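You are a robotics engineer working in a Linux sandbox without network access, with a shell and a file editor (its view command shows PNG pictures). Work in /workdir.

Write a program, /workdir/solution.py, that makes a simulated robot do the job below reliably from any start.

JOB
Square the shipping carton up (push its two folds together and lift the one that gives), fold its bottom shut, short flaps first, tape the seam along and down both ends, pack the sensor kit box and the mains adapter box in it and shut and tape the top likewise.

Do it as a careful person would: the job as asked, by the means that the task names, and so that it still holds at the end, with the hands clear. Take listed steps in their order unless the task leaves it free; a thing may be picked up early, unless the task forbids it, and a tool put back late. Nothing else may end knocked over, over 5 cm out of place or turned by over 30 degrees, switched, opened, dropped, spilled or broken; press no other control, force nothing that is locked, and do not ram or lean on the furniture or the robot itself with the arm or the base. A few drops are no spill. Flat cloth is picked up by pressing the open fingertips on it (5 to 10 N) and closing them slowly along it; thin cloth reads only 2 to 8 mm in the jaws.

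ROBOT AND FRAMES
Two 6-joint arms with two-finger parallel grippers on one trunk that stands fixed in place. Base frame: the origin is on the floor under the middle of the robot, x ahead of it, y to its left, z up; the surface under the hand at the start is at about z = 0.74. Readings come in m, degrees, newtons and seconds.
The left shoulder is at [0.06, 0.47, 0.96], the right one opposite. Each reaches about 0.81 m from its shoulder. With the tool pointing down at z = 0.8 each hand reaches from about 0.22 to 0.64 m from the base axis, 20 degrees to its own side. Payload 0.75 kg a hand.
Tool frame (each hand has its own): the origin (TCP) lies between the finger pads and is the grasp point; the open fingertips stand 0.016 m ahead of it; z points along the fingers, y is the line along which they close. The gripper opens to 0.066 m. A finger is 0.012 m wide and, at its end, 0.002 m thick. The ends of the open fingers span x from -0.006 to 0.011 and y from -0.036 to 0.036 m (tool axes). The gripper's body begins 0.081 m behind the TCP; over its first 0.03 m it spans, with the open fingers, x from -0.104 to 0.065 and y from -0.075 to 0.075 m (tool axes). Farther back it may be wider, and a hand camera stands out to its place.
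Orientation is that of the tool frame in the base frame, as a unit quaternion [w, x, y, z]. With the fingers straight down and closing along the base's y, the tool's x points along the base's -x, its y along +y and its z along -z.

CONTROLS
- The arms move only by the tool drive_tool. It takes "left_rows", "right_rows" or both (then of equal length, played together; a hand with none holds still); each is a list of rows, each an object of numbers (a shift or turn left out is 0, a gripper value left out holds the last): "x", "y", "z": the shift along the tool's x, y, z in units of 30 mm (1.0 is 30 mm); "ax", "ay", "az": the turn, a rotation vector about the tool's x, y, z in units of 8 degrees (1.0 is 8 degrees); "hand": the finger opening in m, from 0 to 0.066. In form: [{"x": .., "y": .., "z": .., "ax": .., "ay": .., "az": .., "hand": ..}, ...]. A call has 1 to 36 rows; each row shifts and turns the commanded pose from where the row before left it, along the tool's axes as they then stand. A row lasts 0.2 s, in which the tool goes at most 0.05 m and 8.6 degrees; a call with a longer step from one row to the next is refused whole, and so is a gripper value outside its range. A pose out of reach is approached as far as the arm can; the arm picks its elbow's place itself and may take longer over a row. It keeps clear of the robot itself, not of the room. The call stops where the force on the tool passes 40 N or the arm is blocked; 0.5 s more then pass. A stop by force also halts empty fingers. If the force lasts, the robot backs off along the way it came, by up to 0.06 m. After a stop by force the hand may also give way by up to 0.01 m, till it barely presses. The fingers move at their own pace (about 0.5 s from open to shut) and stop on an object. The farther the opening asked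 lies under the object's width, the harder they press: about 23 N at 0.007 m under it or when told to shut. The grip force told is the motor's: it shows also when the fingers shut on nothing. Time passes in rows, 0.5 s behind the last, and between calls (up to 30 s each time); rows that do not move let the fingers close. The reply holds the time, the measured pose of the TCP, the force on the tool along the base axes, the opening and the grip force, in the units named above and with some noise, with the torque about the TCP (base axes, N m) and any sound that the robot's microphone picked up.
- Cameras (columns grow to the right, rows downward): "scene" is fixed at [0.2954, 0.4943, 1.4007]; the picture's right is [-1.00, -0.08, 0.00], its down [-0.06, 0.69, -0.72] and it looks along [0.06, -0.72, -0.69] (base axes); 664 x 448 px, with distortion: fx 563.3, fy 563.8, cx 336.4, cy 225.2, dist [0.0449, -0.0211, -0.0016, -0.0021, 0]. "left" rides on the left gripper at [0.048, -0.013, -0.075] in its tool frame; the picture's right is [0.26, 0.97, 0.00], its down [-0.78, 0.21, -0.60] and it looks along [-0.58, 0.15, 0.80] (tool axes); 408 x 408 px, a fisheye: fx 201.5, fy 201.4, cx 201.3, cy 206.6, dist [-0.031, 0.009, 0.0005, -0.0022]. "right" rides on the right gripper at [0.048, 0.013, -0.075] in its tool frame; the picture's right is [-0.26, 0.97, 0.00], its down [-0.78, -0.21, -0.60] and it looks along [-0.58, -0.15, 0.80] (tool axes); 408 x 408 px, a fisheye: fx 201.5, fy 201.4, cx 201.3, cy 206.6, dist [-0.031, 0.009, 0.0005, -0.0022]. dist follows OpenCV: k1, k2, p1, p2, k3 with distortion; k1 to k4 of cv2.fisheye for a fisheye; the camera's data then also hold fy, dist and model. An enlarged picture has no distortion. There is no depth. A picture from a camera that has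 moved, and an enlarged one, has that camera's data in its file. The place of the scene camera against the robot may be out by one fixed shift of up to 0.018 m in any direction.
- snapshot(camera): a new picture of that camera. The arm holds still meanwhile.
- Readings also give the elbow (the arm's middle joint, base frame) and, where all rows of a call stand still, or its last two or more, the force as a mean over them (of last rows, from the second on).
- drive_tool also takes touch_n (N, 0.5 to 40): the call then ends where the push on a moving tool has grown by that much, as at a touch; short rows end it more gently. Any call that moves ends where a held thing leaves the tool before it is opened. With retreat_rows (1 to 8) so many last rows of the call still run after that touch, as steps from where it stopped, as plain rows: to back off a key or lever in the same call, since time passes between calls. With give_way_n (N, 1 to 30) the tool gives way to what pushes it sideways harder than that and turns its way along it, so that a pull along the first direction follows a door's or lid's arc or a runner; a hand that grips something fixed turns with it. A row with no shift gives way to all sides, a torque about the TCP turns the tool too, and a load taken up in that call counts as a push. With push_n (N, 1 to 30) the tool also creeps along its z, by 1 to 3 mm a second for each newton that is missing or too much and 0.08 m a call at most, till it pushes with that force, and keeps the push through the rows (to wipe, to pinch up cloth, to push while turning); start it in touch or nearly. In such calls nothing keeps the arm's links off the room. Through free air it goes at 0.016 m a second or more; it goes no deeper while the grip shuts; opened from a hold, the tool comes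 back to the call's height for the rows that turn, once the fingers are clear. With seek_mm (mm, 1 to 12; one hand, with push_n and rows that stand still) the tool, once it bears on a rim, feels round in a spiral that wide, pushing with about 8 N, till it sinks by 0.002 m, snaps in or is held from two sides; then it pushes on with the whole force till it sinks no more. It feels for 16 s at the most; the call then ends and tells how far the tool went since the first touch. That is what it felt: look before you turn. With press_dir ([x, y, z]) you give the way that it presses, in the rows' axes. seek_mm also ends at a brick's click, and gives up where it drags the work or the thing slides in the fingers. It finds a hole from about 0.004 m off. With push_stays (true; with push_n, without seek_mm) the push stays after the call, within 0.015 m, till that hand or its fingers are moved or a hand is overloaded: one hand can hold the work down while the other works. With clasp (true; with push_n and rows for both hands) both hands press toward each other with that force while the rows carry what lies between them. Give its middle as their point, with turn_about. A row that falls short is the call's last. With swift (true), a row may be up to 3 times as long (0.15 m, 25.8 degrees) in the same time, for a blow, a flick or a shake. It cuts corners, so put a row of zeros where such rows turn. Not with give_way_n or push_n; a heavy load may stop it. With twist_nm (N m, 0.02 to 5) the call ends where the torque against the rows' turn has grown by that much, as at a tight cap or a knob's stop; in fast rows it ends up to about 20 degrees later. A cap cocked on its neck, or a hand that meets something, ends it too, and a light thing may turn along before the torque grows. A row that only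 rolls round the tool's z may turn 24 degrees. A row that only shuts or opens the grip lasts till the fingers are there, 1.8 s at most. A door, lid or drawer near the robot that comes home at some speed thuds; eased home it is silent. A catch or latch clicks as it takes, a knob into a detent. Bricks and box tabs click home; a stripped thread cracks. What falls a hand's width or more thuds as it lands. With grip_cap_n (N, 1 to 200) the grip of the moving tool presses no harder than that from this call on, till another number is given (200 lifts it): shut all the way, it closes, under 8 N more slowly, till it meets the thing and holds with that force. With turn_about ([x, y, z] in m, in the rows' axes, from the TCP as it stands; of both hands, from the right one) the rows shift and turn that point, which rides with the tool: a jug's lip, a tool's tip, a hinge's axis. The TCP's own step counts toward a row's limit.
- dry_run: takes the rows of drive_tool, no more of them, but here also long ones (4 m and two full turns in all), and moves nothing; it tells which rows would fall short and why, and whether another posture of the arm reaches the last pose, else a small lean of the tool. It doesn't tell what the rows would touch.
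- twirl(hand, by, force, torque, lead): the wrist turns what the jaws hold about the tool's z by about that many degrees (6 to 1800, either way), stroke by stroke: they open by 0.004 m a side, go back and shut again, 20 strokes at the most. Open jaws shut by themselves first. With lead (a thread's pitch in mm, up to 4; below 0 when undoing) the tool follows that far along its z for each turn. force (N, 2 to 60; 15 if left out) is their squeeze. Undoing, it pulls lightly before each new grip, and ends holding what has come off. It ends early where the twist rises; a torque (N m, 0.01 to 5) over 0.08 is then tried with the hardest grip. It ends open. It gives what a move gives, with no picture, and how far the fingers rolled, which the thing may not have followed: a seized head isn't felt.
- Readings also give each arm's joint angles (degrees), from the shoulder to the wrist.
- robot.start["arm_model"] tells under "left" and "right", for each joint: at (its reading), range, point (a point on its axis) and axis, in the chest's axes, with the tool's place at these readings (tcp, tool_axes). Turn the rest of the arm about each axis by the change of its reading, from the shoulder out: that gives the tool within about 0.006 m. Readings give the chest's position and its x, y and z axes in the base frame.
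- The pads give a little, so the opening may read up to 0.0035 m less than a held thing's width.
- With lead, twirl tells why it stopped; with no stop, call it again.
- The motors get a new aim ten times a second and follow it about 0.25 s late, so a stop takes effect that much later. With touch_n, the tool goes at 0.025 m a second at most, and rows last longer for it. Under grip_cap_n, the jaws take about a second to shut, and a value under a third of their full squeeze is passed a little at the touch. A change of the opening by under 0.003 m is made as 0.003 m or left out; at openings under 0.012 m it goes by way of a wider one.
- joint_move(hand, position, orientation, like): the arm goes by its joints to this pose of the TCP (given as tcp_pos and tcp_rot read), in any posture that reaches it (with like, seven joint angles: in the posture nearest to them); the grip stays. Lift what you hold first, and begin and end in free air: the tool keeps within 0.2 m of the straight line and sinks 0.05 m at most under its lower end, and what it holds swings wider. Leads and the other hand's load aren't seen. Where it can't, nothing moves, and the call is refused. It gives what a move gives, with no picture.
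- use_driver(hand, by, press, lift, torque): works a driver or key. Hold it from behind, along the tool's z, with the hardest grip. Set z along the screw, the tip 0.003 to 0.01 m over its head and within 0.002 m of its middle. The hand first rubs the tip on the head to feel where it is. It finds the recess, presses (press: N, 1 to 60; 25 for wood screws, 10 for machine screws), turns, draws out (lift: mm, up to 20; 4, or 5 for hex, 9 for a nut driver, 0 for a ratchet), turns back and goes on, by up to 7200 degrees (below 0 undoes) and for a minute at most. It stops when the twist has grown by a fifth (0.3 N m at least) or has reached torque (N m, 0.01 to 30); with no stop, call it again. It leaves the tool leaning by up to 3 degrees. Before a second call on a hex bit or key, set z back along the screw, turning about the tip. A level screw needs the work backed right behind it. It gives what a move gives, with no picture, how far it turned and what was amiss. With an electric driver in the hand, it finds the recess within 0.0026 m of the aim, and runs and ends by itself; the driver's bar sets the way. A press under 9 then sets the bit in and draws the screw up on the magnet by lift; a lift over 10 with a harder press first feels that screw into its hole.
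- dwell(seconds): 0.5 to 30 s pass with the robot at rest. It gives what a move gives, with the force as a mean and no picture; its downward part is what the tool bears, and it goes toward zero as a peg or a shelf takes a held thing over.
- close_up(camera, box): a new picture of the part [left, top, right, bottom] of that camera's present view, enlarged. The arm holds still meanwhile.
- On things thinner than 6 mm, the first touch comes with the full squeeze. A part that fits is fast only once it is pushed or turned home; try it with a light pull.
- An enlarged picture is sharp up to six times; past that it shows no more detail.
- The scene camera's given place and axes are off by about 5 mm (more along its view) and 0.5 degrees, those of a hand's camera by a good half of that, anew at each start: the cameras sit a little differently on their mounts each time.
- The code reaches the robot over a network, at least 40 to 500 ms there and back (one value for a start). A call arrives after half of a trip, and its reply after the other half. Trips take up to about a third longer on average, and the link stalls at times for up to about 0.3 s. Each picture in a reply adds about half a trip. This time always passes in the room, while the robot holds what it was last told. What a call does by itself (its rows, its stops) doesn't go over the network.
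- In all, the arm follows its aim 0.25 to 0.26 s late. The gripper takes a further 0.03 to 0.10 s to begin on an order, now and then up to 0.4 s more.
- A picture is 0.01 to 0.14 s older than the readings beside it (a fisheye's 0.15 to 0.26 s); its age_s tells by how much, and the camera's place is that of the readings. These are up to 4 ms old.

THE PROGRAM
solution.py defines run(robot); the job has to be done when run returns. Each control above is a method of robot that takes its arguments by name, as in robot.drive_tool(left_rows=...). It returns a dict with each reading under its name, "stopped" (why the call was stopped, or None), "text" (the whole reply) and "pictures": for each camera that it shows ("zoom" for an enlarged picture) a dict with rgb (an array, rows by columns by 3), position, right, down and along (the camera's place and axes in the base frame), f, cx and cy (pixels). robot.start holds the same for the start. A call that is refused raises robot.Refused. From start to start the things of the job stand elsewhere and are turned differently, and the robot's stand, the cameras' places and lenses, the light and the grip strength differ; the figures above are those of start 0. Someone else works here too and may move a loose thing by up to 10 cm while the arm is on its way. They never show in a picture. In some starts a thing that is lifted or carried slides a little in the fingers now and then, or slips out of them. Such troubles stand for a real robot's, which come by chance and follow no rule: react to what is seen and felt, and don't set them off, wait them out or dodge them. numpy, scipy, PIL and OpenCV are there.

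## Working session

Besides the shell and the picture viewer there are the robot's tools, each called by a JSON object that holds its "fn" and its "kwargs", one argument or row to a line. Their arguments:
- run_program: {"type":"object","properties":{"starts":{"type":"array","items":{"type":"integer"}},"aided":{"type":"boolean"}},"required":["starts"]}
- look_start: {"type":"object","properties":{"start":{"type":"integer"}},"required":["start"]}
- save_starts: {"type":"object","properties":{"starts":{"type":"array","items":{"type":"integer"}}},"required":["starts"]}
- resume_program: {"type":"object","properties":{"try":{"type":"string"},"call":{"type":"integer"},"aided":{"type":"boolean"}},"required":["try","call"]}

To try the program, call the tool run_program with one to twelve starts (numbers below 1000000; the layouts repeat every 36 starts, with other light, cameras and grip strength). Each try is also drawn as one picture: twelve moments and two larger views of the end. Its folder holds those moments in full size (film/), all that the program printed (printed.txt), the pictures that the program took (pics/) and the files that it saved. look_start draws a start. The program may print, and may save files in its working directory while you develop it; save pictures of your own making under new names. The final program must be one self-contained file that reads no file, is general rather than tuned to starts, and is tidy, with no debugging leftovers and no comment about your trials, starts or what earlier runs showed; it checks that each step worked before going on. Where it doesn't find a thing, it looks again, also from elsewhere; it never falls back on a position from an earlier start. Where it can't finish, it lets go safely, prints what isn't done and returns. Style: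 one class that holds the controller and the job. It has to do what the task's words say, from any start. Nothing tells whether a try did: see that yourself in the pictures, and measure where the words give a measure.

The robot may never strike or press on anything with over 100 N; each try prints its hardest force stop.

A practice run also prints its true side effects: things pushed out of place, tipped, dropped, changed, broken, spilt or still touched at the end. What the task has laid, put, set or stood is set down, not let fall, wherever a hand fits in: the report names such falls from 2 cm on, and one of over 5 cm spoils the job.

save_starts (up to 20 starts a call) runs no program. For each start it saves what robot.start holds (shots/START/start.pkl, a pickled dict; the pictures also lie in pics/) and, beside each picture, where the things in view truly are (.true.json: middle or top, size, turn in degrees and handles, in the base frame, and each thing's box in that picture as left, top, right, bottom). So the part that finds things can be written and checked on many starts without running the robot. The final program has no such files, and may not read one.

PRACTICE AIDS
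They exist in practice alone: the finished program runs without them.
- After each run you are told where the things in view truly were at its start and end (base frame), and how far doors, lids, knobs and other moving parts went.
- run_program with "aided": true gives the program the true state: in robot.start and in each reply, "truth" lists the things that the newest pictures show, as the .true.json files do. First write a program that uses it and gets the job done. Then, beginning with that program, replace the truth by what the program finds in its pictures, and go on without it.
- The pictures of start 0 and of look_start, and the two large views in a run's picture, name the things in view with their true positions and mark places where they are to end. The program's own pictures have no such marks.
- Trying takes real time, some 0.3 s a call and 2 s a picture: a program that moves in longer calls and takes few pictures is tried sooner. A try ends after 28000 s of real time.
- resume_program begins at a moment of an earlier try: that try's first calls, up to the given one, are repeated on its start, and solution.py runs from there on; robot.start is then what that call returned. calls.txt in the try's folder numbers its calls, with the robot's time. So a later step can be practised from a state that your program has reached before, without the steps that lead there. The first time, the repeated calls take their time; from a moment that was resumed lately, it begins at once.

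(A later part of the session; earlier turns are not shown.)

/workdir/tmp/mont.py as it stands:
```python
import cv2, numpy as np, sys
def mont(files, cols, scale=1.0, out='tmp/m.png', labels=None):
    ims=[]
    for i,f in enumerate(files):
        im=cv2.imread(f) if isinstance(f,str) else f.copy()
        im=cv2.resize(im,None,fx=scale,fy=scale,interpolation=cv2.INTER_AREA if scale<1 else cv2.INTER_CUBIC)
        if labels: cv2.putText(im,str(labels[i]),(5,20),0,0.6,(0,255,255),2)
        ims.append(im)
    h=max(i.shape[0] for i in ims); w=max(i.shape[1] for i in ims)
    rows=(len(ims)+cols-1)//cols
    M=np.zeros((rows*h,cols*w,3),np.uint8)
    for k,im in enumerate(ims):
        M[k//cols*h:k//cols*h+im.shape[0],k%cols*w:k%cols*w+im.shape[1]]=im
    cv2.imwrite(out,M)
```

```bash
cd /workdir; ls; ls src dev tmp runs; cat src/a_geom.py; cat src/b_arm.py
```

```text
dev
pics
runs
shots
solution.py
src
start0
tmp
dev:
__pycache__
layouts.py
lib.py

runs:
003_start18
004_start6
005_start13
006_start6
007_start6
008_start6
009_start6
010_start6
011_start6
012_start6
013_start6
014_start6
015_start6
016_start9
017_start9
018_start9
019_start9
020_start9
021_start9
022_start9
023_start9
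024_start9
025_start6
025_start9

src:
a_geom.py
b_arm.py

tmp:
ident.py
k.py
k2.py
lay.py
m.png
m0.png
m1.png
m2.png
mont.py
v.py
import numpy as np
import cv2
from scipy.spatial.transform import Rotation

X, Y, Z = np.eye(3)
HANDS = ("left", "right")
SIDE = {"left": 1, "right": -1}

# The arm: link lengths (m), joint ranges (degrees) and the fingertips' lead over the TCP.
ELBOW = np.array([0.0596, 0.0, 0.3])
FOREARM, HAND, TIP = 0.3, 0.1998, 0.016
JOINTS = [0, 1, 3, 4, 5, 6]
LOW = np.array([-175.0, -104, 2, -175, -105, -175]) + 2
HIGH = np.array([175.0, 70, 178, 175, 126, 175]) - 2


class Trouble(Exception):
    """A step that could not be done."""


def vec(*values):
    return np.array(values, float)


def unit(v):
    return np.asarray(v, float) / np.linalg.norm(v)


def wrap(degrees, period=360):
    return (degrees + period / 2) % period - period / 2


def turn(axis, degrees):
    """Rotation matrices about base axis 0, 1 or 2, for one angle or an array of them."""
    a = np.radians(degrees)
    R = np.zeros(np.shape(a) + (3, 3))
    i, j = (axis + 1) % 3, (axis + 2) % 3
    R[..., axis, axis] = 1
    R[..., i, i] = R[..., j, j] = np.cos(a)
    R[..., j, i] = np.sin(a)
    R[..., i, j] = -np.sin(a)
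    return R


def rotvec(R):
    return Rotation.from_matrix(R).as_rotvec()


def rotation(v):
    return Rotation.from_rotvec(v).as_matrix()


def heading(degrees):
    return turn(2, degrees)[:, 0]


def bearing(v):
    return float(np.degrees(np.arctan2(v[1], v[0])))


def aim(yaw, pitch, roll=0):
    """Tool axes: pointing along `yaw`, `pitch` below the level; at roll 0 the camera bracket is on top."""
    return turn(2, yaw) @ turn(1, 90 + pitch) @ turn(2, roll)


def tips_at(point, R):
    """The tool pose that puts the fingertips at a point."""
    return np.asarray(point, float) - TIP * R[:, 2], R


def blend(a, b, t):
    return a[0] + (b[0] - a[0]) * t, rotation(rotvec(b[1] @ a[1].T) * t) @ a[1]
class Arms:
    def __init__(self, robot):
        self.robot = robot
        self.state = robot.start
        self.shoulder = {h: vec(0.06, 0.47 * SIDE[h], 0.96) for h in HANDS}
        self.command = {h: self.pose(h) for h in HANDS}
        self.target = {h: self.joints(h) for h in HANDS}

    # ---- readings

    def call(self, name, **arguments):
        reply = getattr(self.robot, name)(**arguments)
        if "left_tcp_pos" in reply:
            self.state = reply
        return reply

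    def pose(self, hand):
        w, x, y, z = self.state[hand + "_tcp_rot"]
        return np.array(self.state[hand + "_tcp_pos"], float), Rotation.from_quat([x, y, z, w]).as_matrix()

    def tips(self, hand):
        p, R = self.pose(hand)
        return p + TIP * R[:, 2]

    def joints(self, hand):
        return np.array(self.state[hand + "_joint angles"], float)[JOINTS]

    def opening(self, hand):
        return self.state[hand + "_grip_width"]

    # ---- kinematics

    def links(self, hand, q):
        """Elbow, wrist, TCP, tool axes and joint axes for one set of joint angles or an array of them."""
        q = np.asarray(q, float)
        s = -SIDE[hand]
        R1 = turn(2, s * q[..., 0])
        R2 = R1 @ turn(1, q[..., 1])
        R3 = R2 @ turn(1, q[..., 2])
        R4 = R3 @ turn(2, s * q[..., 3])
        R = R4 @ turn(1, q[..., 4]) @ turn(2, s * q[..., 5])
        elbow = self.shoulder[hand] + R2 @ ELBOW
        wrist = elbow + FOREARM * R3[..., 2]
        axes = [s * R1[..., 2], R1[..., 1], R1[..., 1], s * R3[..., 2], R4[..., 1], s * R[..., 2]]
        return elbow, wrist, wrist + HAND * R[..., 2], R, axes

    def forward(self, hand, q):
        return self.links(hand, q)[2:4]

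    def jacobian(self, hand, q):
        elbow, wrist, tcp, _, axes = self.links(hand, q)
        pivots = np.array([self.shoulder[hand]] * 2 + [elbow] + [wrist] * 3)
        return np.vstack([np.cross(axes, tcp - pivots).T, np.transpose(axes)])

    def inverse(self, hand, pose, bend):
        """Joint angles for a pose with the wrist bent to the side `bend` (+1 or -1); None if out of reach."""
        p, R = pose
        s = -SIDE[hand]
        w = p - HAND * R[:, 2] - self.shoulder[hand]
        upper, lean = np.linalg.norm(ELBOW), np.arctan2(ELBOW[0], ELBOW[2])
        c = (w @ w - upper ** 2 - FOREARM ** 2) / (2 * upper * FOREARM)
        if abs(c) > 0.985:
            return None
        e = np.arccos(c)
        q2 = np.arctan2(np.hypot(w[0], w[1]), w[2]) - np.arctan2(FOREARM * np.sin(e), upper + FOREARM * c) - lean
        M = (turn(2, bearing(w)) @ turn(1, np.degrees(q2 + e + lean))).T @ R
        q = np.degrees([s * np.arctan2(w[1], w[0]), q2, e + lean,
                        s * np.arctan2(bend * M[1, 2], bend * M[0, 2]),
                        bend * np.arccos(np.clip(M[2, 2], -1, 1)),
                        s * np.arctan2(bend * M[2, 1], -bend * M[2, 0])])
        return q if np.all(q >= LOW) and np.all(q <= HIGH) else None

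    def play(self, paths, grip=None, **options):
        """Send joint paths of equal length as rows. Returns False if the robot stopped on the way."""
        poses = {h: list(zip(*self.forward(h, path))) for h, path in paths.items()}
        count = len(next(iter(poses.values())))
        for first in range(0, count, 36):
            rows = {}
            for h in poses:
                rows[h + "_rows"] = []
                for p, R in poses[h][first:first + 36]:
                    p0, R0 = self.command[h]
                    step = np.r_[R0.T @ (p - p0) / 0.03, np.degrees(rotvec(R0.T @ R)) / 8]
                    rows[h + "_rows"].append(dict(zip(("x", "y", "z", "ax", "ay", "az"), step.tolist())))
                    self.command[h] = p, R
                if grip and h in grip:
                    rows[h + "_rows"][0]["hand"] = float(grip[h])
            reply = self.call("drive_tool", **rows, **options)
            if reply["stopped"] or "out of reach" in reply["text"]:
                for h in poses:
                    self.command[h] = self.pose(h)
                return False
        return True
```

```bash
cd /workdir; cat dev/lib.py; cat dev/layouts.py; cat tmp/v.py; cat tmp/k2.py; cat solution.py
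```

```text
import numpy as np, cv2, pickle, os, json
from scipy.spatial.transform import Rotation as Rot
np.set_printoptions(precision=4,suppress=True,linewidth=200)
A=np.array
def unit(v):
    v=A(v,float); return v/np.linalg.norm(v)
def q2R(q): return Rot.from_quat([q[1],q[2],q[3],q[0]]).as_matrix()
def R2q(R):
    q=Rot.from_matrix(R).as_quat(); return [float(q[3]),float(q[0]),float(q[1]),float(q[2])]
def rv(axis,deg): return Rot.from_rotvec(unit(axis)*np.radians(deg)).as_matrix()
def logR(R): return Rot.from_matrix(R).as_rotvec()
def expR(v): return Rot.from_rotvec(v).as_matrix()
def frame(z,y=None,x=None):
    z=unit(z)
    if y is not None:
        x=unit(np.cross(y,z))
    else:
        x=unit(A(x,float)-z*np.dot(x,z))
    return np.column_stack([x,np.cross(z,x),z])
DOWN=frame([0,0,-1],y=[0,1,0])
X,Y,Z=np.eye(3)
# arm: ViperX-like
def fk(side,q):
    s=1 if side=='left' else -1
    q=np.radians(q)
    R=rv(Z,np.degrees(-s*q[0])); p=A([0.06,0.47*s,0.96])
    R=R@expR(Y*q[1]); p=p+R@A([0.06,0,0.3]); el=p
    return R,p
class Chain:
    def __init__(s,m,chest=(0,0,0.96)):
        k=[0,1,3,4,5,6]
        s.at=A(m['at'])[k]; s.rng=A(m['range'])[k]; s.pt=A(m['point'])[k]+chest; s.ax=A([unit(a) for a in A(m['axis'])[k]])
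        s.tcp=A(m['tcp'])+chest; u,_,vt=np.linalg.svd(A(m['tool_axes']).T); s.R=u@vt
    def fk(s,q,full=False):
        R=np.eye(3); t=np.zeros(3); pts=[];axs=[]
        for i in range(6):
            pts.append(R@s.pt[i]+t); axs.append(R@s.ax[i])
            Ri=expR(s.ax[i]*np.radians(q[i]-s.at[i]))
            t=t+R@(s.pt[i]-Ri@s.pt[i]); R=R@Ri
        p=R@s.tcp+t
        if full: return p,R@s.R,A(pts),A(axs)
        return p,R@s.R
    def jac(s,q):
        p,R,pts,axs=s.fk(q,True)
        return np.vstack([np.cross(axs,p-pts).T,axs.T])
    def ik(s,p,R,q0,it=60):
        q=A(q0,float)
        for _ in range(it):
            pp,RR,pts,axs=s.fk(q,True)
            e=np.r_[p-pp,0.2*logR(R@RR.T)]
            if np.linalg.norm(e)<1e-5: break
            J=np.vstack([np.cross(axs,pp-pts).T,0.2*axs.T])
            d=J.T@np.linalg.solve(J@J.T+1e-5*np.eye(6),e)
            d*=min(1,0.3/np.abs(d).max())
            q=np.clip(q+np.degrees(d),s.rng[:,0],s.rng[:,1])
        return q,np.linalg.norm(e)
def project(cam,P):
    P=np.atleast_2d(P)-A(cam['position']); M=A([cam['right'],cam['down'],cam['along']]); c=P@M.T
    f=cam['f']; fy=cam.get('fy',f); mod=cam.get('model')
    if mod=='fisheye':
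        r=np.hypot(c[:,0],c[:,1])+1e-12; th=np.arctan2(r,c[:,2]); k=cam['dist']
        d=th*(1+k[0]*th**2+k[1]*th**4+k[2]*th**6+k[3]*th**8); x=c[:,0]/r*d; y=c[:,1]/r*d
    else:
        x=c[:,0]/c[:,2]; y=c[:,1]/c[:,2]
        if mod=='radial':
            k1,k2,p1,p2,k3=cam['dist']; r2=x*x+y*y; g=1+k1*r2+k2*r2**2+k3*r2**3
            x,y=x*g+2*p1*x*y+p2*(r2+2*x*x), y*g+p1*(r2+2*y*y)+2*p2*x*y
    return np.column_stack([cam['cx']+f*x,cam['cy']+fy*y])
def rays(cam,uv):
    uv=np.atleast_2d(A(uv,float)); f=cam['f']; fy=cam.get('fy',f); mod=cam.get('model')
    x=(uv[:,0]-cam['cx'])/f; y=(uv[:,1]-cam['cy'])/fy
    if mod=='fisheye':
        d=np.hypot(x,y)+1e-12; th=d.copy(); k=cam['dist']
        for _ in range(8): th=d/(1+k[0]*th**2+k[1]*th**4+k[2]*th**6+k[3]*th**8)
        c=np.column_stack([x/d*np.sin(th),y/d*np.sin(th),np.cos(th)])
    else:
        if mod=='radial':
            k1,k2,p1,p2,k3=cam['dist']; x0,y0=x.copy(),y.copy()
            for _ in range(8):
                r2=x*x+y*y; g=1+k1*r2+k2*r2**2+k3*r2**3
                x,y=(x0-2*p1*x*y-p2*(r2+2*x*x))/g,(y0-p1*(r2+2*y*y)-2*p2*x*y)/g
        c=np.column_stack([x,y,np.ones_like(x)]); c/=np.linalg.norm(c,axis=1)[:,None]
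    return c@A([cam['right'],cam['down'],cam['along']])
def onplane(cam,uv,z):
    d=rays(cam,uv); o=A(cam['position']); return o+d*((z-o[2])/d[:,2])[:,None]
def loadpic(path):
    c=json.load(open(path[:-4]+'.json')); c['rgb']=cv2.imread(path)[:,:,::-1].copy(); return c
class Dev:
    def __init__(s,robot):
        s.rb=robot; s.r=robot.start; s.truth={}; s.n=0; s.note(s.r)
        s.cmd={h:s.pose(h) for h in ('left','right')}
        m=pickle.load(open('/workdir/shots/0/start.pkl','rb'))['arm_model']; s.ch={h:Chain(m[h]) for h in m}
    def note(s,r):
        if 'left_tcp_pos' in r: s.r=r
        for t in r.get('truth',[]) or []: s.truth[t['name']]=t
        return r
    def call(s,name,**k):
        s.n+=1
        r=s.note(getattr(s.rb,name)(**k))
        ex=[l for l in r['text'].split('\n') if not l.startswith(('time_s','left_','right_','chest','left joints allow','right joints allow','stops so far')) and name not in ('close_up','snapshot','dry_run')]
        if ex: print(f'  !![{s.n}]',' / '.join(ex)[:400])
        return r
    def jmove(s,h,p,R,like=None):
        k={} if like is None else {'like':[float(v) for v in np.insert(A(like,float),2,0)]}
        r=s.call('joint_move',hand=h,position=[float(v) for v in p],orientation=R2q(R),**k); s.cmd[h]=(A(p,float),R); return r
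    def pose(s,h): return A(s.r[h+'_tcp_pos']),q2R(s.r[h+'_tcp_rot'])
    def q(s,h): return A(s.r[h+'_joint angles'])[[0,1,3,4,5,6]]
    def show(s,tag='',hs=('left','right')):
        for h in hs:
            p,R=s.pose(h); pc,Rc=s.cmd[h]
            print(f"[{s.n}] {tag} {h[0]} tip={(p+R[:,2]*0.016).round(4)} dp={((p-pc)*1000).round()} dR={np.degrees(logR(R@Rc.T)).round()} F={np.round(s.r[h+'_force'])} w={s.r[h+'_grip_width']} q={s.q(h).round()}")
    def rows(s,start,poses):
        p,R=start; out=[]
        for p2,R2 in poses:
            d=R.T@(p2-p)/0.03; a=np.degrees(logR(R.T@R2))/8
            out.append(dict(x=float(d[0]),y=float(d[1]),z=float(d[2]),ax=float(a[0]),ay=float(a[1]),az=float(a[2]))); p,R=p2,R2
        return out
    def move(s,left=None,right=None,step=0.03,ang=7,grip=None,n=None,**kw):
        """left/right: (p,R) or list of (p,R)"""
        way={h:([t] if isinstance(t,tuple) else list(t)) for h,t in (('left',left),('right',right)) if t is not None}
        K=max(len(w) for w in way.values())
        cur={h:s.cmd[h] for h in way}; seq={h:[] for h in way}
        for k in range(K):
            tg={}
            for h in way:
                p,R=way[h][min(k,len(way[h])-1)]
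                tg[h]=(cur[h][0] if p is None else A(p,float),cur[h][1] if R is None else R)
            m=n or max(1,int(np.ceil(max(max(np.linalg.norm(tg[h][0]-cur[h][0])/step,np.degrees(np.linalg.norm(logR(tg[h][1]@cur[h][1].T)))/ang) for h in way))))
            for h in way:
                w=logR(tg[h][1]@cur[h][1].T)
                seq[h]+=[(cur[h][0]+(tg[h][0]-cur[h][0])*i/m,expR(w*i/m)@cur[h][1]) for i in range(1,m+1)]
            cur=tg
        N=len(seq[next(iter(way))])
        for i in range(0,N,36):
            a={}
            for h in way:
                a[h+'_rows']=s.rows(s.cmd[h],seq[h][i:i+36])
                if grip and h in grip: a[h+'_rows'][0]['hand']=grip[h]
            r=s.call('drive_tool',**a,**kw)
            for h in way: s.cmd[h]=seq[h][i:i+36][-1]
            if r['stopped']:
                print('STOP',r['stopped'])
                for h in way: s.cmd[h]=s.pose(h)
                break
        return r
    def grip(s,h,w,**kw): return s.call('drive_tool',**{h+'_rows':[{'hand':w}]},**kw)
    def snap(s,c): return s.call('snapshot',camera=c)['pictures'][c]
    def zoom(s,c,box): return s.call('close_up',camera=c,box=[int(b) for b in box])['pictures']['zoom']
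def tip(p,R): return (A(p,float)-R[:,2]*0.016,R)
def aim(yaw,elev,roll=0):
    """tool pointing along heading yaw, elev below horizontal; roll 0: bracket on top"""
    return rv(Z,yaw)@rv(Y,-(90-elev))@DOWN@rv(Z,roll)
def ang(d):
    T=d.truth; s=''
    for k,t in T.items():
        if 'now' in t and 'carton' in k: s+=f"{''.join(w[0] for w in k.split()[2:])}={t['now']:.0f} "
    c=T.get('shipping carton')
    if c: s+=f"| c={c['centre']} yaw={c['yaw']} tilt={c['tilt']}"
    return s
def ortho(cam,c,yaw,z,half=(0.18,0.1),res=0.0005,grid=True):
    us=np.arange(-half[0],half[0],res); vs=np.arange(half[1],-half[1],-res)
    U,V=np.meshgrid(us,vs); R=rv(Z,yaw)
    P=np.stack([U,V,0*U],-1).reshape(-1,3)@R.T+[c[0],c[1],z]
    uv=project(cam,P).reshape(U.shape+(2,)).astype(np.float32)
    im=cv2.remap(cam['rgb'][:,:,::-1].copy(),uv[...,0],uv[...,1],cv2.INTER_CUBIC)
    if grid:
        for u in np.arange(-0.3,0.31,0.02):
            for v in np.arange(-0.3,0.31,0.02):
                cv2.circle(im,(int(round((u+half[0])/res)),int(round((half[1]-v)/res))),3 if abs(u)+abs(v)<1e-6 else 1,(255,255,0),-1)
    return im
def look(d,cam,P,half=60,c=None):
    c=c or (d.rb.start['pictures'].get('scene') if cam=='scene' else None) or d.snap(cam)
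    H,W=c['rgb'].shape[:2]; u=project(c,P)[0]; hx=half*W/H
    u=np.clip(u,[hx,half],[W-1-hx,H-1-half])
    return d.zoom(cam,[u[0]-hx,u[1]-half,u[0]+hx,u[1]+half])
def gun(d):
    g=d.truth.get('red tape gun'); return f"gun {g['centre']} yaw={g['yaw']} tilt={g['tilt']} h={g['handles']}" if g else ''
def best_ik(ch,p,R,near=None):
    out=[]
    for s in ([0,10,100,0,50,0],[0,10,100,0,-50,0],[20,10,100,90,50,-90],[20,10,100,-90,50,90],[20,10,100,90,-50,90],[20,10,100,-90,-50,-90],[20,10,100,0,50,150],[20,10,100,0,50,-150]):
        q,e=ch.ik(A(p,float),R,s)
        if e<1e-3 and not any(np.abs(q-o).max()<2 for o in out): out.append(q)
    key=(lambda q:np.abs(q[3])+0.3*abs(q[5])) if near is None else (lambda q:np.abs(q-near).sum())
    return sorted(out,key=key)
def goto(d,h,p,R,q=None,step=0.035,ang=7.5,**kw):
    ch=d.ch[h]; q0,_=ch.ik(*d.cmd[h],d.q(h))
    if q is None: q=best_ik(ch,p,R,near=None)[0]
    def leg(a,b):
        n=int(np.abs(b-a).max()/4)+2
        P=[ch.fk(a+(b-a)*t) for t in np.linspace(0,1,n+1)]
        L=sum(max(np.linalg.norm(P[i+1][0]-P[i][0])/step,np.degrees(np.linalg.norm(logR(P[i+1][1]@P[i][1].T)))/ang,np.abs(b-a).max()/n/8) for i in range(n))
        m=int(L*1.1)+1
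        return d.move(**{h:[ch.fk(a+(b-a)*t) for t in np.linspace(0,1,m+1)[1:]]},step=0.049,ang=8.5,**kw)
    if False:
        t0=(np.sign(q0[4])*min(12,abs(q0[4]))-q0[4])/(q[4]-q0[4]); t1=(np.sign(q[4])*min(12,abs(q[4]))-q0[4])/(q[4]-q0[4])
        a=q0+(q-q0)*t0; b=q0+(q-q0)*t1
        if t0>1e-3: leg(q0,a)
        d.jmove(h,*ch.fk(b),b); q0=b
    return leg(q0,q)
def goto2(d,tg,step=0.035,ang=7.5,**kw):
    """tg: {hand:(p,R,qseed)} joint-space lines, both together"""
    Q={}
    for h,(p,R,seed) in tg.items():
        ch=d.ch[h]; q0,_=ch.ik(*d.cmd[h],d.q(h)); q,e=ch.ik(A(p,float),R,q0 if seed is None else seed,it=150)
        if e>1e-3: print('IK miss',h,e,q)
        Q[h]=(q0,q)
    m=1
    for h,(a,b) in Q.items():
        n=int(np.abs(b-a).max()/4)+2
        P=[d.ch[h].fk(a+(b-a)*t) for t in np.linspace(0,1,n+1)]
        L=n*max(max(np.linalg.norm(P[i+1][0]-P[i][0])/step,np.degrees(np.linalg.norm(logR(P[i+1][1]@P[i][1].T)))/ang,np.abs(b-a).max()/n/8) for i in range(n))
        m=max(m,int(L*1.05)+1)
    return d.move(**{h:[d.ch[h].fk(a+(b-a)*t) for t in np.linspace(0,1,m+1)[1:]] for h,(a,b) in Q.items()},step=0.049,ang=8.5,**kw)
def resync(d):
    a={h+'_rows':[{}] for h in ('left','right')}
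    d.call('drive_tool',**a)
_oldinit=Dev.__init__; _oldmove=Dev.move
def _init(s,robot,src=None):
    _oldinit(s,robot); s.log={}
    if src:
        import glob
        L=pickle.load(open(glob.glob(f'/workdir/runs/{src}*/**/cmd.pkl',recursive=True)[0],'rb'))
        t=max(k for k in L if k<=robot.start['time_s']+0.05); s.cmd=dict(L[t]); s.log={k:v for k,v in L.items() if k<=t}
def _move(s,*a,**k):
    r=_oldmove(s,*a,**k); s.log[r['time_s']]=dict(s.cmd); pickle.dump(s.log,open('cmd.pkl','wb')); return r
Dev.__init__=_init; Dev.move=_move
def where(d):
    T=d.truth; W={k:A(T[f'shipping carton {k} wall']['centre']) for k in ('left','right','back')}
    return W
def path(L): return {h:[o[h] for o in L] for h in L[0]}
def box(d):
    W=where(d); c=(W['left']+W['right'])/2; u=unit((W['right']-W['left'])*[1,1,0]); return c,np.degrees(np.arctan2(u[1],u[0]))
def fl(d):
    T=d.truth; g=lambda k:T.get('shipping carton '+k,{}).get('now',-99)
    c,y=box(d)
    return f"wall {g('left wall'):.0f} bot L{g('left bottom flap'):.0f} R{g('right bottom flap'):.0f} F{g('front bottom flap'):.0f} B{g('back bottom flap'):.0f} top L{g('left top flap'):.0f} R{g('right top flap'):.0f} F{g('front top flap'):.0f} B{g('back top flap'):.0f} c={c.round(3)} yaw={y:.0f}"
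import json,glob,numpy as np,cv2,sys
sys.path.insert(0,'/workdir/dev')
def things(s):
    T={}
    for f in sorted(glob.glob(f'/workdir/shots/{s}/pics/*.true.json')):
        d=json.load(open(f)); d=d if isinstance(d,list) else d.get('things',d)
        for t in d: T.setdefault(t['name'],t)
    return T
if __name__=='__main__':
    names={}
    for s in range(36):
        T=things(s)
        for k in T: names.setdefault(k,[]).append(s)
    for k,v in names.items():
        if 'carton' in k and 'leaflet' not in k: continue
        t=things(v[0])[k]; print(k,len(v),{a:b for a,b in t.items() if a in('centre','size','yaw','foot_top_z','top_z','tilt')})
import sys,glob,os; sys.path.insert(0,'/workdir/tmp')
from mont import mont
# usage: v.py run pattern cols scale [slice]
run=sorted(glob.glob(f'/workdir/runs/{sys.argv[1]}*'))[-1]
pats=sys.argv[2].split(',')
f=sorted({x for p in pats for x in glob.glob(f'{run}/pics/*{p}*.png') if not os.path.basename(x).startswith('000')})
if len(sys.argv)>5: f=eval('f['+sys.argv[5]+']')
mont(f,int(sys.argv[3]),float(sys.argv[4]),'/workdir/tmp/m.png',[os.path.basename(x)[:-4] for x in f]); print(len(f))
import sys; sys.path.insert(0,'/workdir/dev')
from lib import *
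m=pickle.load(open('/workdir/shots/0/start.pkl','rb'))['arm_model']; ch={h:Chain(m[h]) for h in m}
def gunpose(P,t,lam,beta=60,grip=0.196):
    l=np.radians(lam); u=-np.cos(l)*Z-np.sin(l)*t; v=-(np.cos(l)*t-np.sin(l)*Z); w=np.cross(u,v)
    G=np.column_stack([u,v,w]); return P-G@A([grip,-0.033,0.003]),G@aim(0,beta,180)
def prof(c,psi,zt,l0,l1,l2,beta=60):
    t=rv(Z,psi)@X; c=A([c[0],c[1],zt]); a=c-t*0.12; b=c+t*0.12
    K=[(a-0.055*Z,l0),(a+0.0125*Z,(l0+l1)/2),(a+0.04*t+0.0125*Z,l1),(b+0.0125*Z,l1),(b-0.01*Z,l2),(b-0.055*Z,l2),(b-0.055*Z,30)]
    return [gunpose(P,t,l,beta) for P,l in K]
S=A([0.06,-0.47,0.96])
if __name__=='__main__':
 for beta in (60,90):
  for name,L in (('min',(-20,10,50)),('nat',(-45,30,85))):
   for c in ((0.38,0.0),(0.38,-0.06),(0.38,-0.12),(0.44,-0.06)):
    s=f'{beta} {name} {c}: '
    for psi in (110,125,140,155,170,185):
        worst=0; 
        for zt in (0.917,0.845):
            D=[np.linalg.norm(p-0.2*R[:,2]-S) for p,R in prof(c,psi,zt,*L,beta)]; worst=max(worst,max(D))
        s+=f'{psi}:{worst:.2f} '
    print(s)
 for beta,psi in ((60,140),(60,160),(90,140),(90,160)):
    q=[10,10,100,0,50,0]; print(beta,psi)
    for p,R in prof((0.38,-0.08),psi,0.917,-30,10,60,beta):
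        q,e=ch['right'].ik(p,R,q,200); print('  ',q.round(),round(e,3))
import sys,pickle
exec(open('/workdir/src/a_geom.py').read()); exec(open('/workdir/src/b_arm.py').read())
def run(robot):
    a=Arms(robot); rng=np.random.default_rng(1); log=[]
    q={h:a.inverse(h,a.command[h],1) for h in HANDS}
    for k in range(40):
        tg={}
        for h in HANDS:
            s=SIDE[h]
            while True:
                if k%2: t=q[h]+rng.normal(0,1,6)*[1.5,1.5,1.5,4,3,5]*rng.choice([0.5,1,2])
                else:
                    t=a.inverse(h,(vec(rng.uniform(0.28,0.5),s*rng.uniform(0.13,0.35),rng.uniform(0.95,1.1)),aim(-s*rng.uniform(10,100),rng.uniform(10,90),rng.uniform(-60,60))),1)
                    if t is None or t[4]<25 or abs(t[3])>140 or abs(t[5])>150: continue
                P=a.forward(h,np.linspace(q[h],t,20))[0]
                if P[:,2].min()>0.92 and (s*P[:,1]).min()>0.11 and P[:,0].max()<0.55 and np.all(t>LOW) and np.all(t<HIGH): break
            tg[h]=t
        n=int(max(np.abs(tg[h]-q[h]).sum() for h in HANDS)/8)+2
        while True:
            ok=all(np.linalg.norm(np.diff(a.forward(h,np.linspace(q[h],tg[h],n+1))[0],axis=0),axis=1).max()<0.04 for h in HANDS)
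            if ok: break
            n+=1
        print(a.play({h:np.linspace(q[h],tg[h],n+1)[1:] for h in HANDS}),end=' ')
        for h in HANDS: log.append((h,q[h],tg[h],a.joints(h),a.state[h+'_force'],a.state[h+'_wrist_torque'],n))
        q=tg
    pickle.dump(log,open('log.pkl','wb'))
```

View /workdir/start0/pics/000_scene.png

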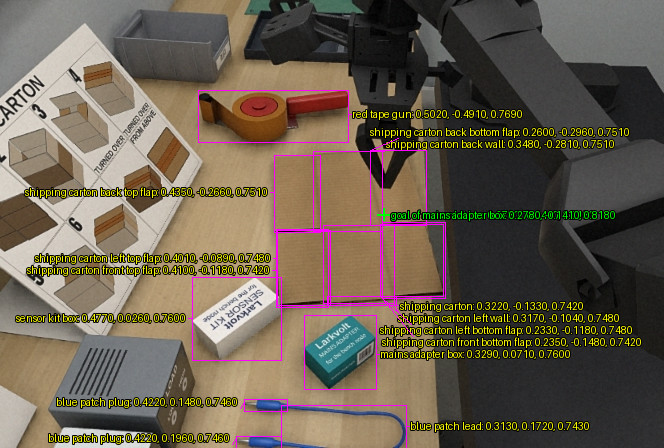

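```bash
cd /workdir; ls runs/003_start18/pics runs/004_start6/pics runs/005_start13/pics runs/023_start9 runs/023_start9/pics; cat runs/023_start9/printed.txt | cut -c1-260 | tail -40; cat runs/023_start9/calls.txt | tail -30 | cut -c1-200; python3 -c "
import json,glob
d=json.load(open('shots/0/pics/000_scene.true.json'))
for t in (d if isinstance(d,list) else d['things']): print(t)
" | cut -c1-700
```

```text
runs/003_start18/pics:
000_left.json
000_left.png
000_right.json
000_right.png
000_scene.json
000_scene.png
001_zoom.json
001_zoom.png
002_zoom.json
002_zoom.png
003_zoom.json
003_zoom.png
004_zoom.json
004_zoom.png
005_zoom.json
005_zoom.png
006_zoom.json
006_zoom.png
007_zoom.json
007_zoom.png

runs/004_start6/pics:
000_left.json
000_left.png
000_right.json
000_right.png
000_scene.json
000_scene.png
009_right.json
009_right.png
010_scene.json
010_scene.png
012_right.json
012_right.png
013_zoom.json
013_zoom.png
015_right.json
015_right.png
016_zoom.json
016_zoom.png
018_right.json
018_right.png
019_zoom.json
019_zoom.png
022_right.json
022_right.png
023_zoom.json
023_zoom.png
026_right.json
026_right.png
027_zoom.json
027_zoom.png

runs/005_start13/pics:
000_left.json
000_left.png
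000_right.json
000_right.png
000_scene.json
000_scene.png
005_zoom.json
005_zoom.png
006_zoom.json
006_zoom.png
009_zoom.json
009_zoom.png
010_zoom.json
010_zoom.png
014_zoom.json
014_zoom.png
015_zoom.json
015_zoom.png

runs/023_start9:
calls.txt
cmd.pkl
film
film.png
pics
printed.txt
solution.py

runs/023_start9/pics:
078_scene.json
078_scene.png
079_scene.json
079_scene.png
082_scene.json
082_scene.png
087_scene.json
087_scene.png
092_scene.json
092_scene.png
[2] pre l tip=[0.3873 0.0766 0.9573] dp=[ -3.   3. -10.] dR=[1. 1. 0.] F=[-4.  4.  0.] w=0.0 q=[  34.   19.   92. -131.  -59.   91.]
[2] pre r tip=[ 0.3389 -0.1875  0.9587] dp=[-1. -1. -9.] dR=[-0.  1.  0.] F=[ 5.  2. -2.] w=0.0 q=[  28.   -6.  126. -126.  -43.   94.]
rbf=-0 lbf=0 lw=91 rw=91 bbf=0 ltf=0 bw=89 rtf=0 fbf=1 btf=-1 ftf=2 | c=[0.29, -0.042, 0.866] yaw=-101.0 tilt=90
[3] phi45 l tip=[0.3944 0.0284 0.9431] dp=[16. 18. -8.] dR=[1. 0. 2.] F=[-2. 10.  3.] w=0.0 q=[  39.   26.   85. -133.  -55.   97.]
[3] phi45 r tip=[ 0.3546 -0.1339  0.9433] dp=[  3. -10.  -8.] dR=[-1.  1. -1.] F=[-5. -8.  2.] w=0.0 q=[  36.    2.  120. -126.  -36.   99.]
rbf=40 lbf=36 lw=86 rw=86 bbf=0 ltf=0 bw=94 rtf=0 fbf=1 btf=-1 ftf=1 | c=[0.293, -0.031, 0.866] yaw=-101.0 tilt=90
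back rbf=19 lbf=17 lw=82 rw=82 bbf=-2 ltf=0 bw=98 rtf=0 fbf=-1 btf=-1 ftf=2 | c=[0.285, -0.031, 0.866] yaw=-100.0 tilt=90
rest rbf=19 lbf=17 lw=82 rw=82 bbf=-2 ltf=0 bw=98 rtf=0 fbf=-1 btf=-1 ftf=2 | c=[0.285, -0.031, 0.866] yaw=-100.0 tilt=90
[7] phi90 l tip=[ 0.3729 -0.0072  0.9119] dp=[-2. -2. -1.] dR=[0. 0. 0.] F=[ 0. -1.  6.] w=0.0 q=[  44.   30.   85. -129.  -50.   94.]
[7] phi90 r tip=[ 0.3564 -0.1074  0.9138] dp=[1. 0. 1.] dR=[ 0.  0. -0.] F=[ 0. -0.  6.] w=0.0 q=[  38.    8.  119. -117.  -31.   90.]
rbf=98 lbf=98 lw=87 rw=87 bbf=-1 ltf=0 bw=93 rtf=0 fbf=-2 btf=3 ftf=-0 | c=[0.293, -0.033, 0.866] yaw=-102.0 tilt=90
back rbf=52 lbf=52 lw=87 rw=87 bbf=-1 ltf=0 bw=93 rtf=0 fbf=-1 btf=2 ftf=1 | c=[0.292, -0.032, 0.866] yaw=-102.0 tilt=90
rest rbf=52 lbf=52 lw=87 rw=87 bbf=-1 ltf=0 bw=93 rtf=0 fbf=-1 btf=2 ftf=1 | c=[0.292, -0.032, 0.866] yaw=-102.0 tilt=90
[11] phi125 l tip=[0.3717 0.003  0.8787] dp=[-5. -1. -2.] dR=[-0.  0. -0.] F=[-4.  4.  5.] w=0.0 q=[  46.   32.   82. -143.  -51.  104.]
[11] phi125 r tip=[ 0.352  -0.1141  0.8838] dp=[-1.  3.  3.] dR=[ 1.  0. -0.] F=[-3.  0.  7.] w=0.0 q=[  41.   11.  116. -136.  -31.  109.]
rbf=132 lbf=132 lw=87 rw=87 bbf=-2 ltf=0 bw=93 rtf=0 fbf=-1 btf=4 ftf=0 | c=[0.296, -0.034, 0.866] yaw=-103.0 tilt=90
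back rbf=72 lbf=71 lw=87 rw=87 bbf=-2 ltf=0 bw=93 rtf=0 fbf=-1 btf=2 ftf=1 | c=[0.296, -0.033, 0.866] yaw=-103.0 tilt=90
rest rbf=72 lbf=71 lw=87 rw=87 bbf=-2 ltf=0 bw=93 rtf=0 fbf=-1 btf=2 ftf=1 | c=[0.296, -0.033, 0.866] yaw=-103.0 tilt=90
38 96.6 s drive_tool
39 97.0 s snapshot
40 97.7 s snapshot
41 100.6 s drive_tool
42 105.5 s drive_tool
43 105.9 s snapshot
44 106.6 s snapshot
45 109.3 s drive_tool
46 112.1 s drive_tool
47 115.7 s drive_tool
48 121.6 s dwell
49 123.7 s drive_tool
50 124.8 s joint_move
51 126.0 s joint_move
52 127.3 s drive_tool
53 127.7 s snapshot
54 128.4 s snapshot
55 130.5 s drive_tool
56 133.1 s drive_tool
57 133.7 s snapshot
58 136.1 s drive_tool
59 140.0 s dwell
60 143.4 s drive_tool
61 143.8 s snapshot
62 147.0 s drive_tool
63 151.0 s dwell
64 154.3 s drive_tool
65 154.8 s snapshot
66 157.9 s drive_tool
67 161.9 s dwell
{'name': 'shipping carton', 'centre': [0.322, -0.133, 0.742], 'size': [0.21, 0.101, 0.004], 'yaw': -80.0, 'tilt': 0, 'foot_top_z': [0.74, 0.743], 'box': [327, 296, 396, 305]}
{'name': 'sensor kit box', 'centre': [0.477, 0.026, 0.76], 'size': [0.11, 0.054, 0.04], 'yaw': 50.0, 'tilt': 0, 'foot_top_z': [0.74, 0.78], 'box': [192, 277, 281, 360]}
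{'name': 'shipping carton inside', 'top': [0.278, -0.141, 0.818], 'size': [0.198, 0.138], 'yaw': -80.0}
{'name': 'mains adapter box', 'centre': [0.329, 0.071, 0.76], 'size': [0.082, 0.05, 0.04], 'yaw': -134.0, 'tilt': 0, 'foot_top_z': [0.74, 0.78], 'box': [304, 315, 376, 389]}
{'name': 'shipping carton back top flap', 'centre': [0.435, -0.266, 0.751], 'handles': [[0.464, -0.261, 0.751]], 'moves': 'turns', 'axis': [-0.17, 0.99, 0.0], 'pivot': [0.397, -0.273, 0.751], 'now': 0.0, 'shut_open': [90.0, 0.0], 'box': [274, 155, 320, 232]}
{'name': 'shipping carton back wall', 'centre': [0.348, -0.281, 0.751], 'moves': 'turns', 'axis': [-0.99, -0.17, 0.0], 'pivot': [0.365, -0.385, 0.749], 'now': 178.0, 'shut_open': [90.0, 0.0], 'box': [313, 151, 382, 231]}
{'name': 'shipping carton back bottom flap', 'centre': [0.26, -0.296, 0.751], 'handles': [[0.236, -0.335, 0.751]], 'moves': 'turns', 'axis': [0.17, -0.99, 0.0], 'pivot': [0.298, -0.29, 0.751], 'now': 0.0, 'shut_open': [90.0, 0.0], 'box': [370, 150, 426, 225]}
{'name': 'red tape gun', 'centre': [0.502, -0.491, 0.769], 'size': [0.307, 0.125, 0.058], 'yaw': 17.0, 'tilt': 0, 'foot_top_z': [0.74, 0.798], 'handles': [[0.418, -0.535, 0.769]], 'box': [198, 90, 348, 142]}
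{'name': 'blue patch lead', 'centre': [0.313, 0.172, 0.743], 'corners': [[0.25, 0.187, 0.742], [0.251, 0.152, 0.742], [0.391, 0.148, 0.746], [0.391, 0.196, 0.746]], 'top_z': 0.746, 'box': [281, 405, 406, 450]}
{'name': 'shipping carton front top flap', 'centre': [0.41, -0.118, 0.742], 'handles': [[0.439, -0.113, 0.742]], 'moves': 'turns', 'axis': [0.17, -0.99, 0.0], 'pivot': [0.372, -0.125, 0.742], 'now': 0.0, 'shut_open': [90.0, 0.0], 'box': [276, 229, 328, 307]}
{'name': 'shipping carton left wall', 'centre': [0.317, -0.104, 0.748], 'moves': 'turns', 'axis': [-0.99, -0.17, 0.0], 'pivot': [0.33, -0.178, 0.749], 'now': 2.0, 'shut_open': [90.0, 0.0], 'box': [323, 225, 394, 303]}
{'name': 'blue patch plug', 'centre': [0.422, 0.148, 0.746], 'size': [0.012, 0.012, 0.046], 'yaw': -90.0, 'tilt': 90, 'foot_top_z': [0.74, 0.752], 'box': [244, 399, 287, 411]}
{'name': 'shipping carton left bottom flap', 'centre': [0.233, -0.118, 0.748], 'handles': [[0.208, -0.147, 0.749]], 'moves': 'turns', 'axis': [0.17, -0.98, 0.03], 'pivot': [0.271, -0.112, 0.748], 'now': 0.0, 'shut_open': [90.0, 0.0], 'box': [380, 224, 443, 296]}
{'name': 'shipping carton left top flap', 'centre': [0.401, -0.089, 0.748], 'handles': [[0.43, -0.084, 0.748]], 'moves': 'turns', 'axis': [-0.17, 0.98, -0.03], 'pivot': [0.363, -0.096, 0.748], 'now': 0.0, 'shut_open': [90.0, 0.0], 'box': [277, 230, 330, 305]}
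{'name': 'blue patch plug', 'centre': [0.422, 0.196, 0.746], 'size': [0.012, 0.012, 0.046], 'yaw': -90.0, 'tilt': 90, 'foot_top_z': [0.74, 0.752], 'box': [236, 436, 281, 448]}
{'name': 'shipping carton front bottom flap', 'centre': [0.235, -0.148, 0.742], 'handles': [[0.2, -0.12, 0.742]], 'moves': 'turns', 'axis': [-0.17, 0.99, 0.0], 'pivot': [0.272, -0.142, 0.742], 'now': 0.0, 'shut_open': [90.0, 0.0], 'box': [382, 222, 445, 298]}
```

```bash
cd /workdir; python3 tmp/v.py 003 zoom 3 0.6; cp tmp/m.png tmp/m0.png; python3 tmp/v.py 004 zoom 3 0.7; cp tmp/m.png tmp/m1.png;  python3 tmp/v.py 023 scene 3 0.8
```

```text
7
5
5
```

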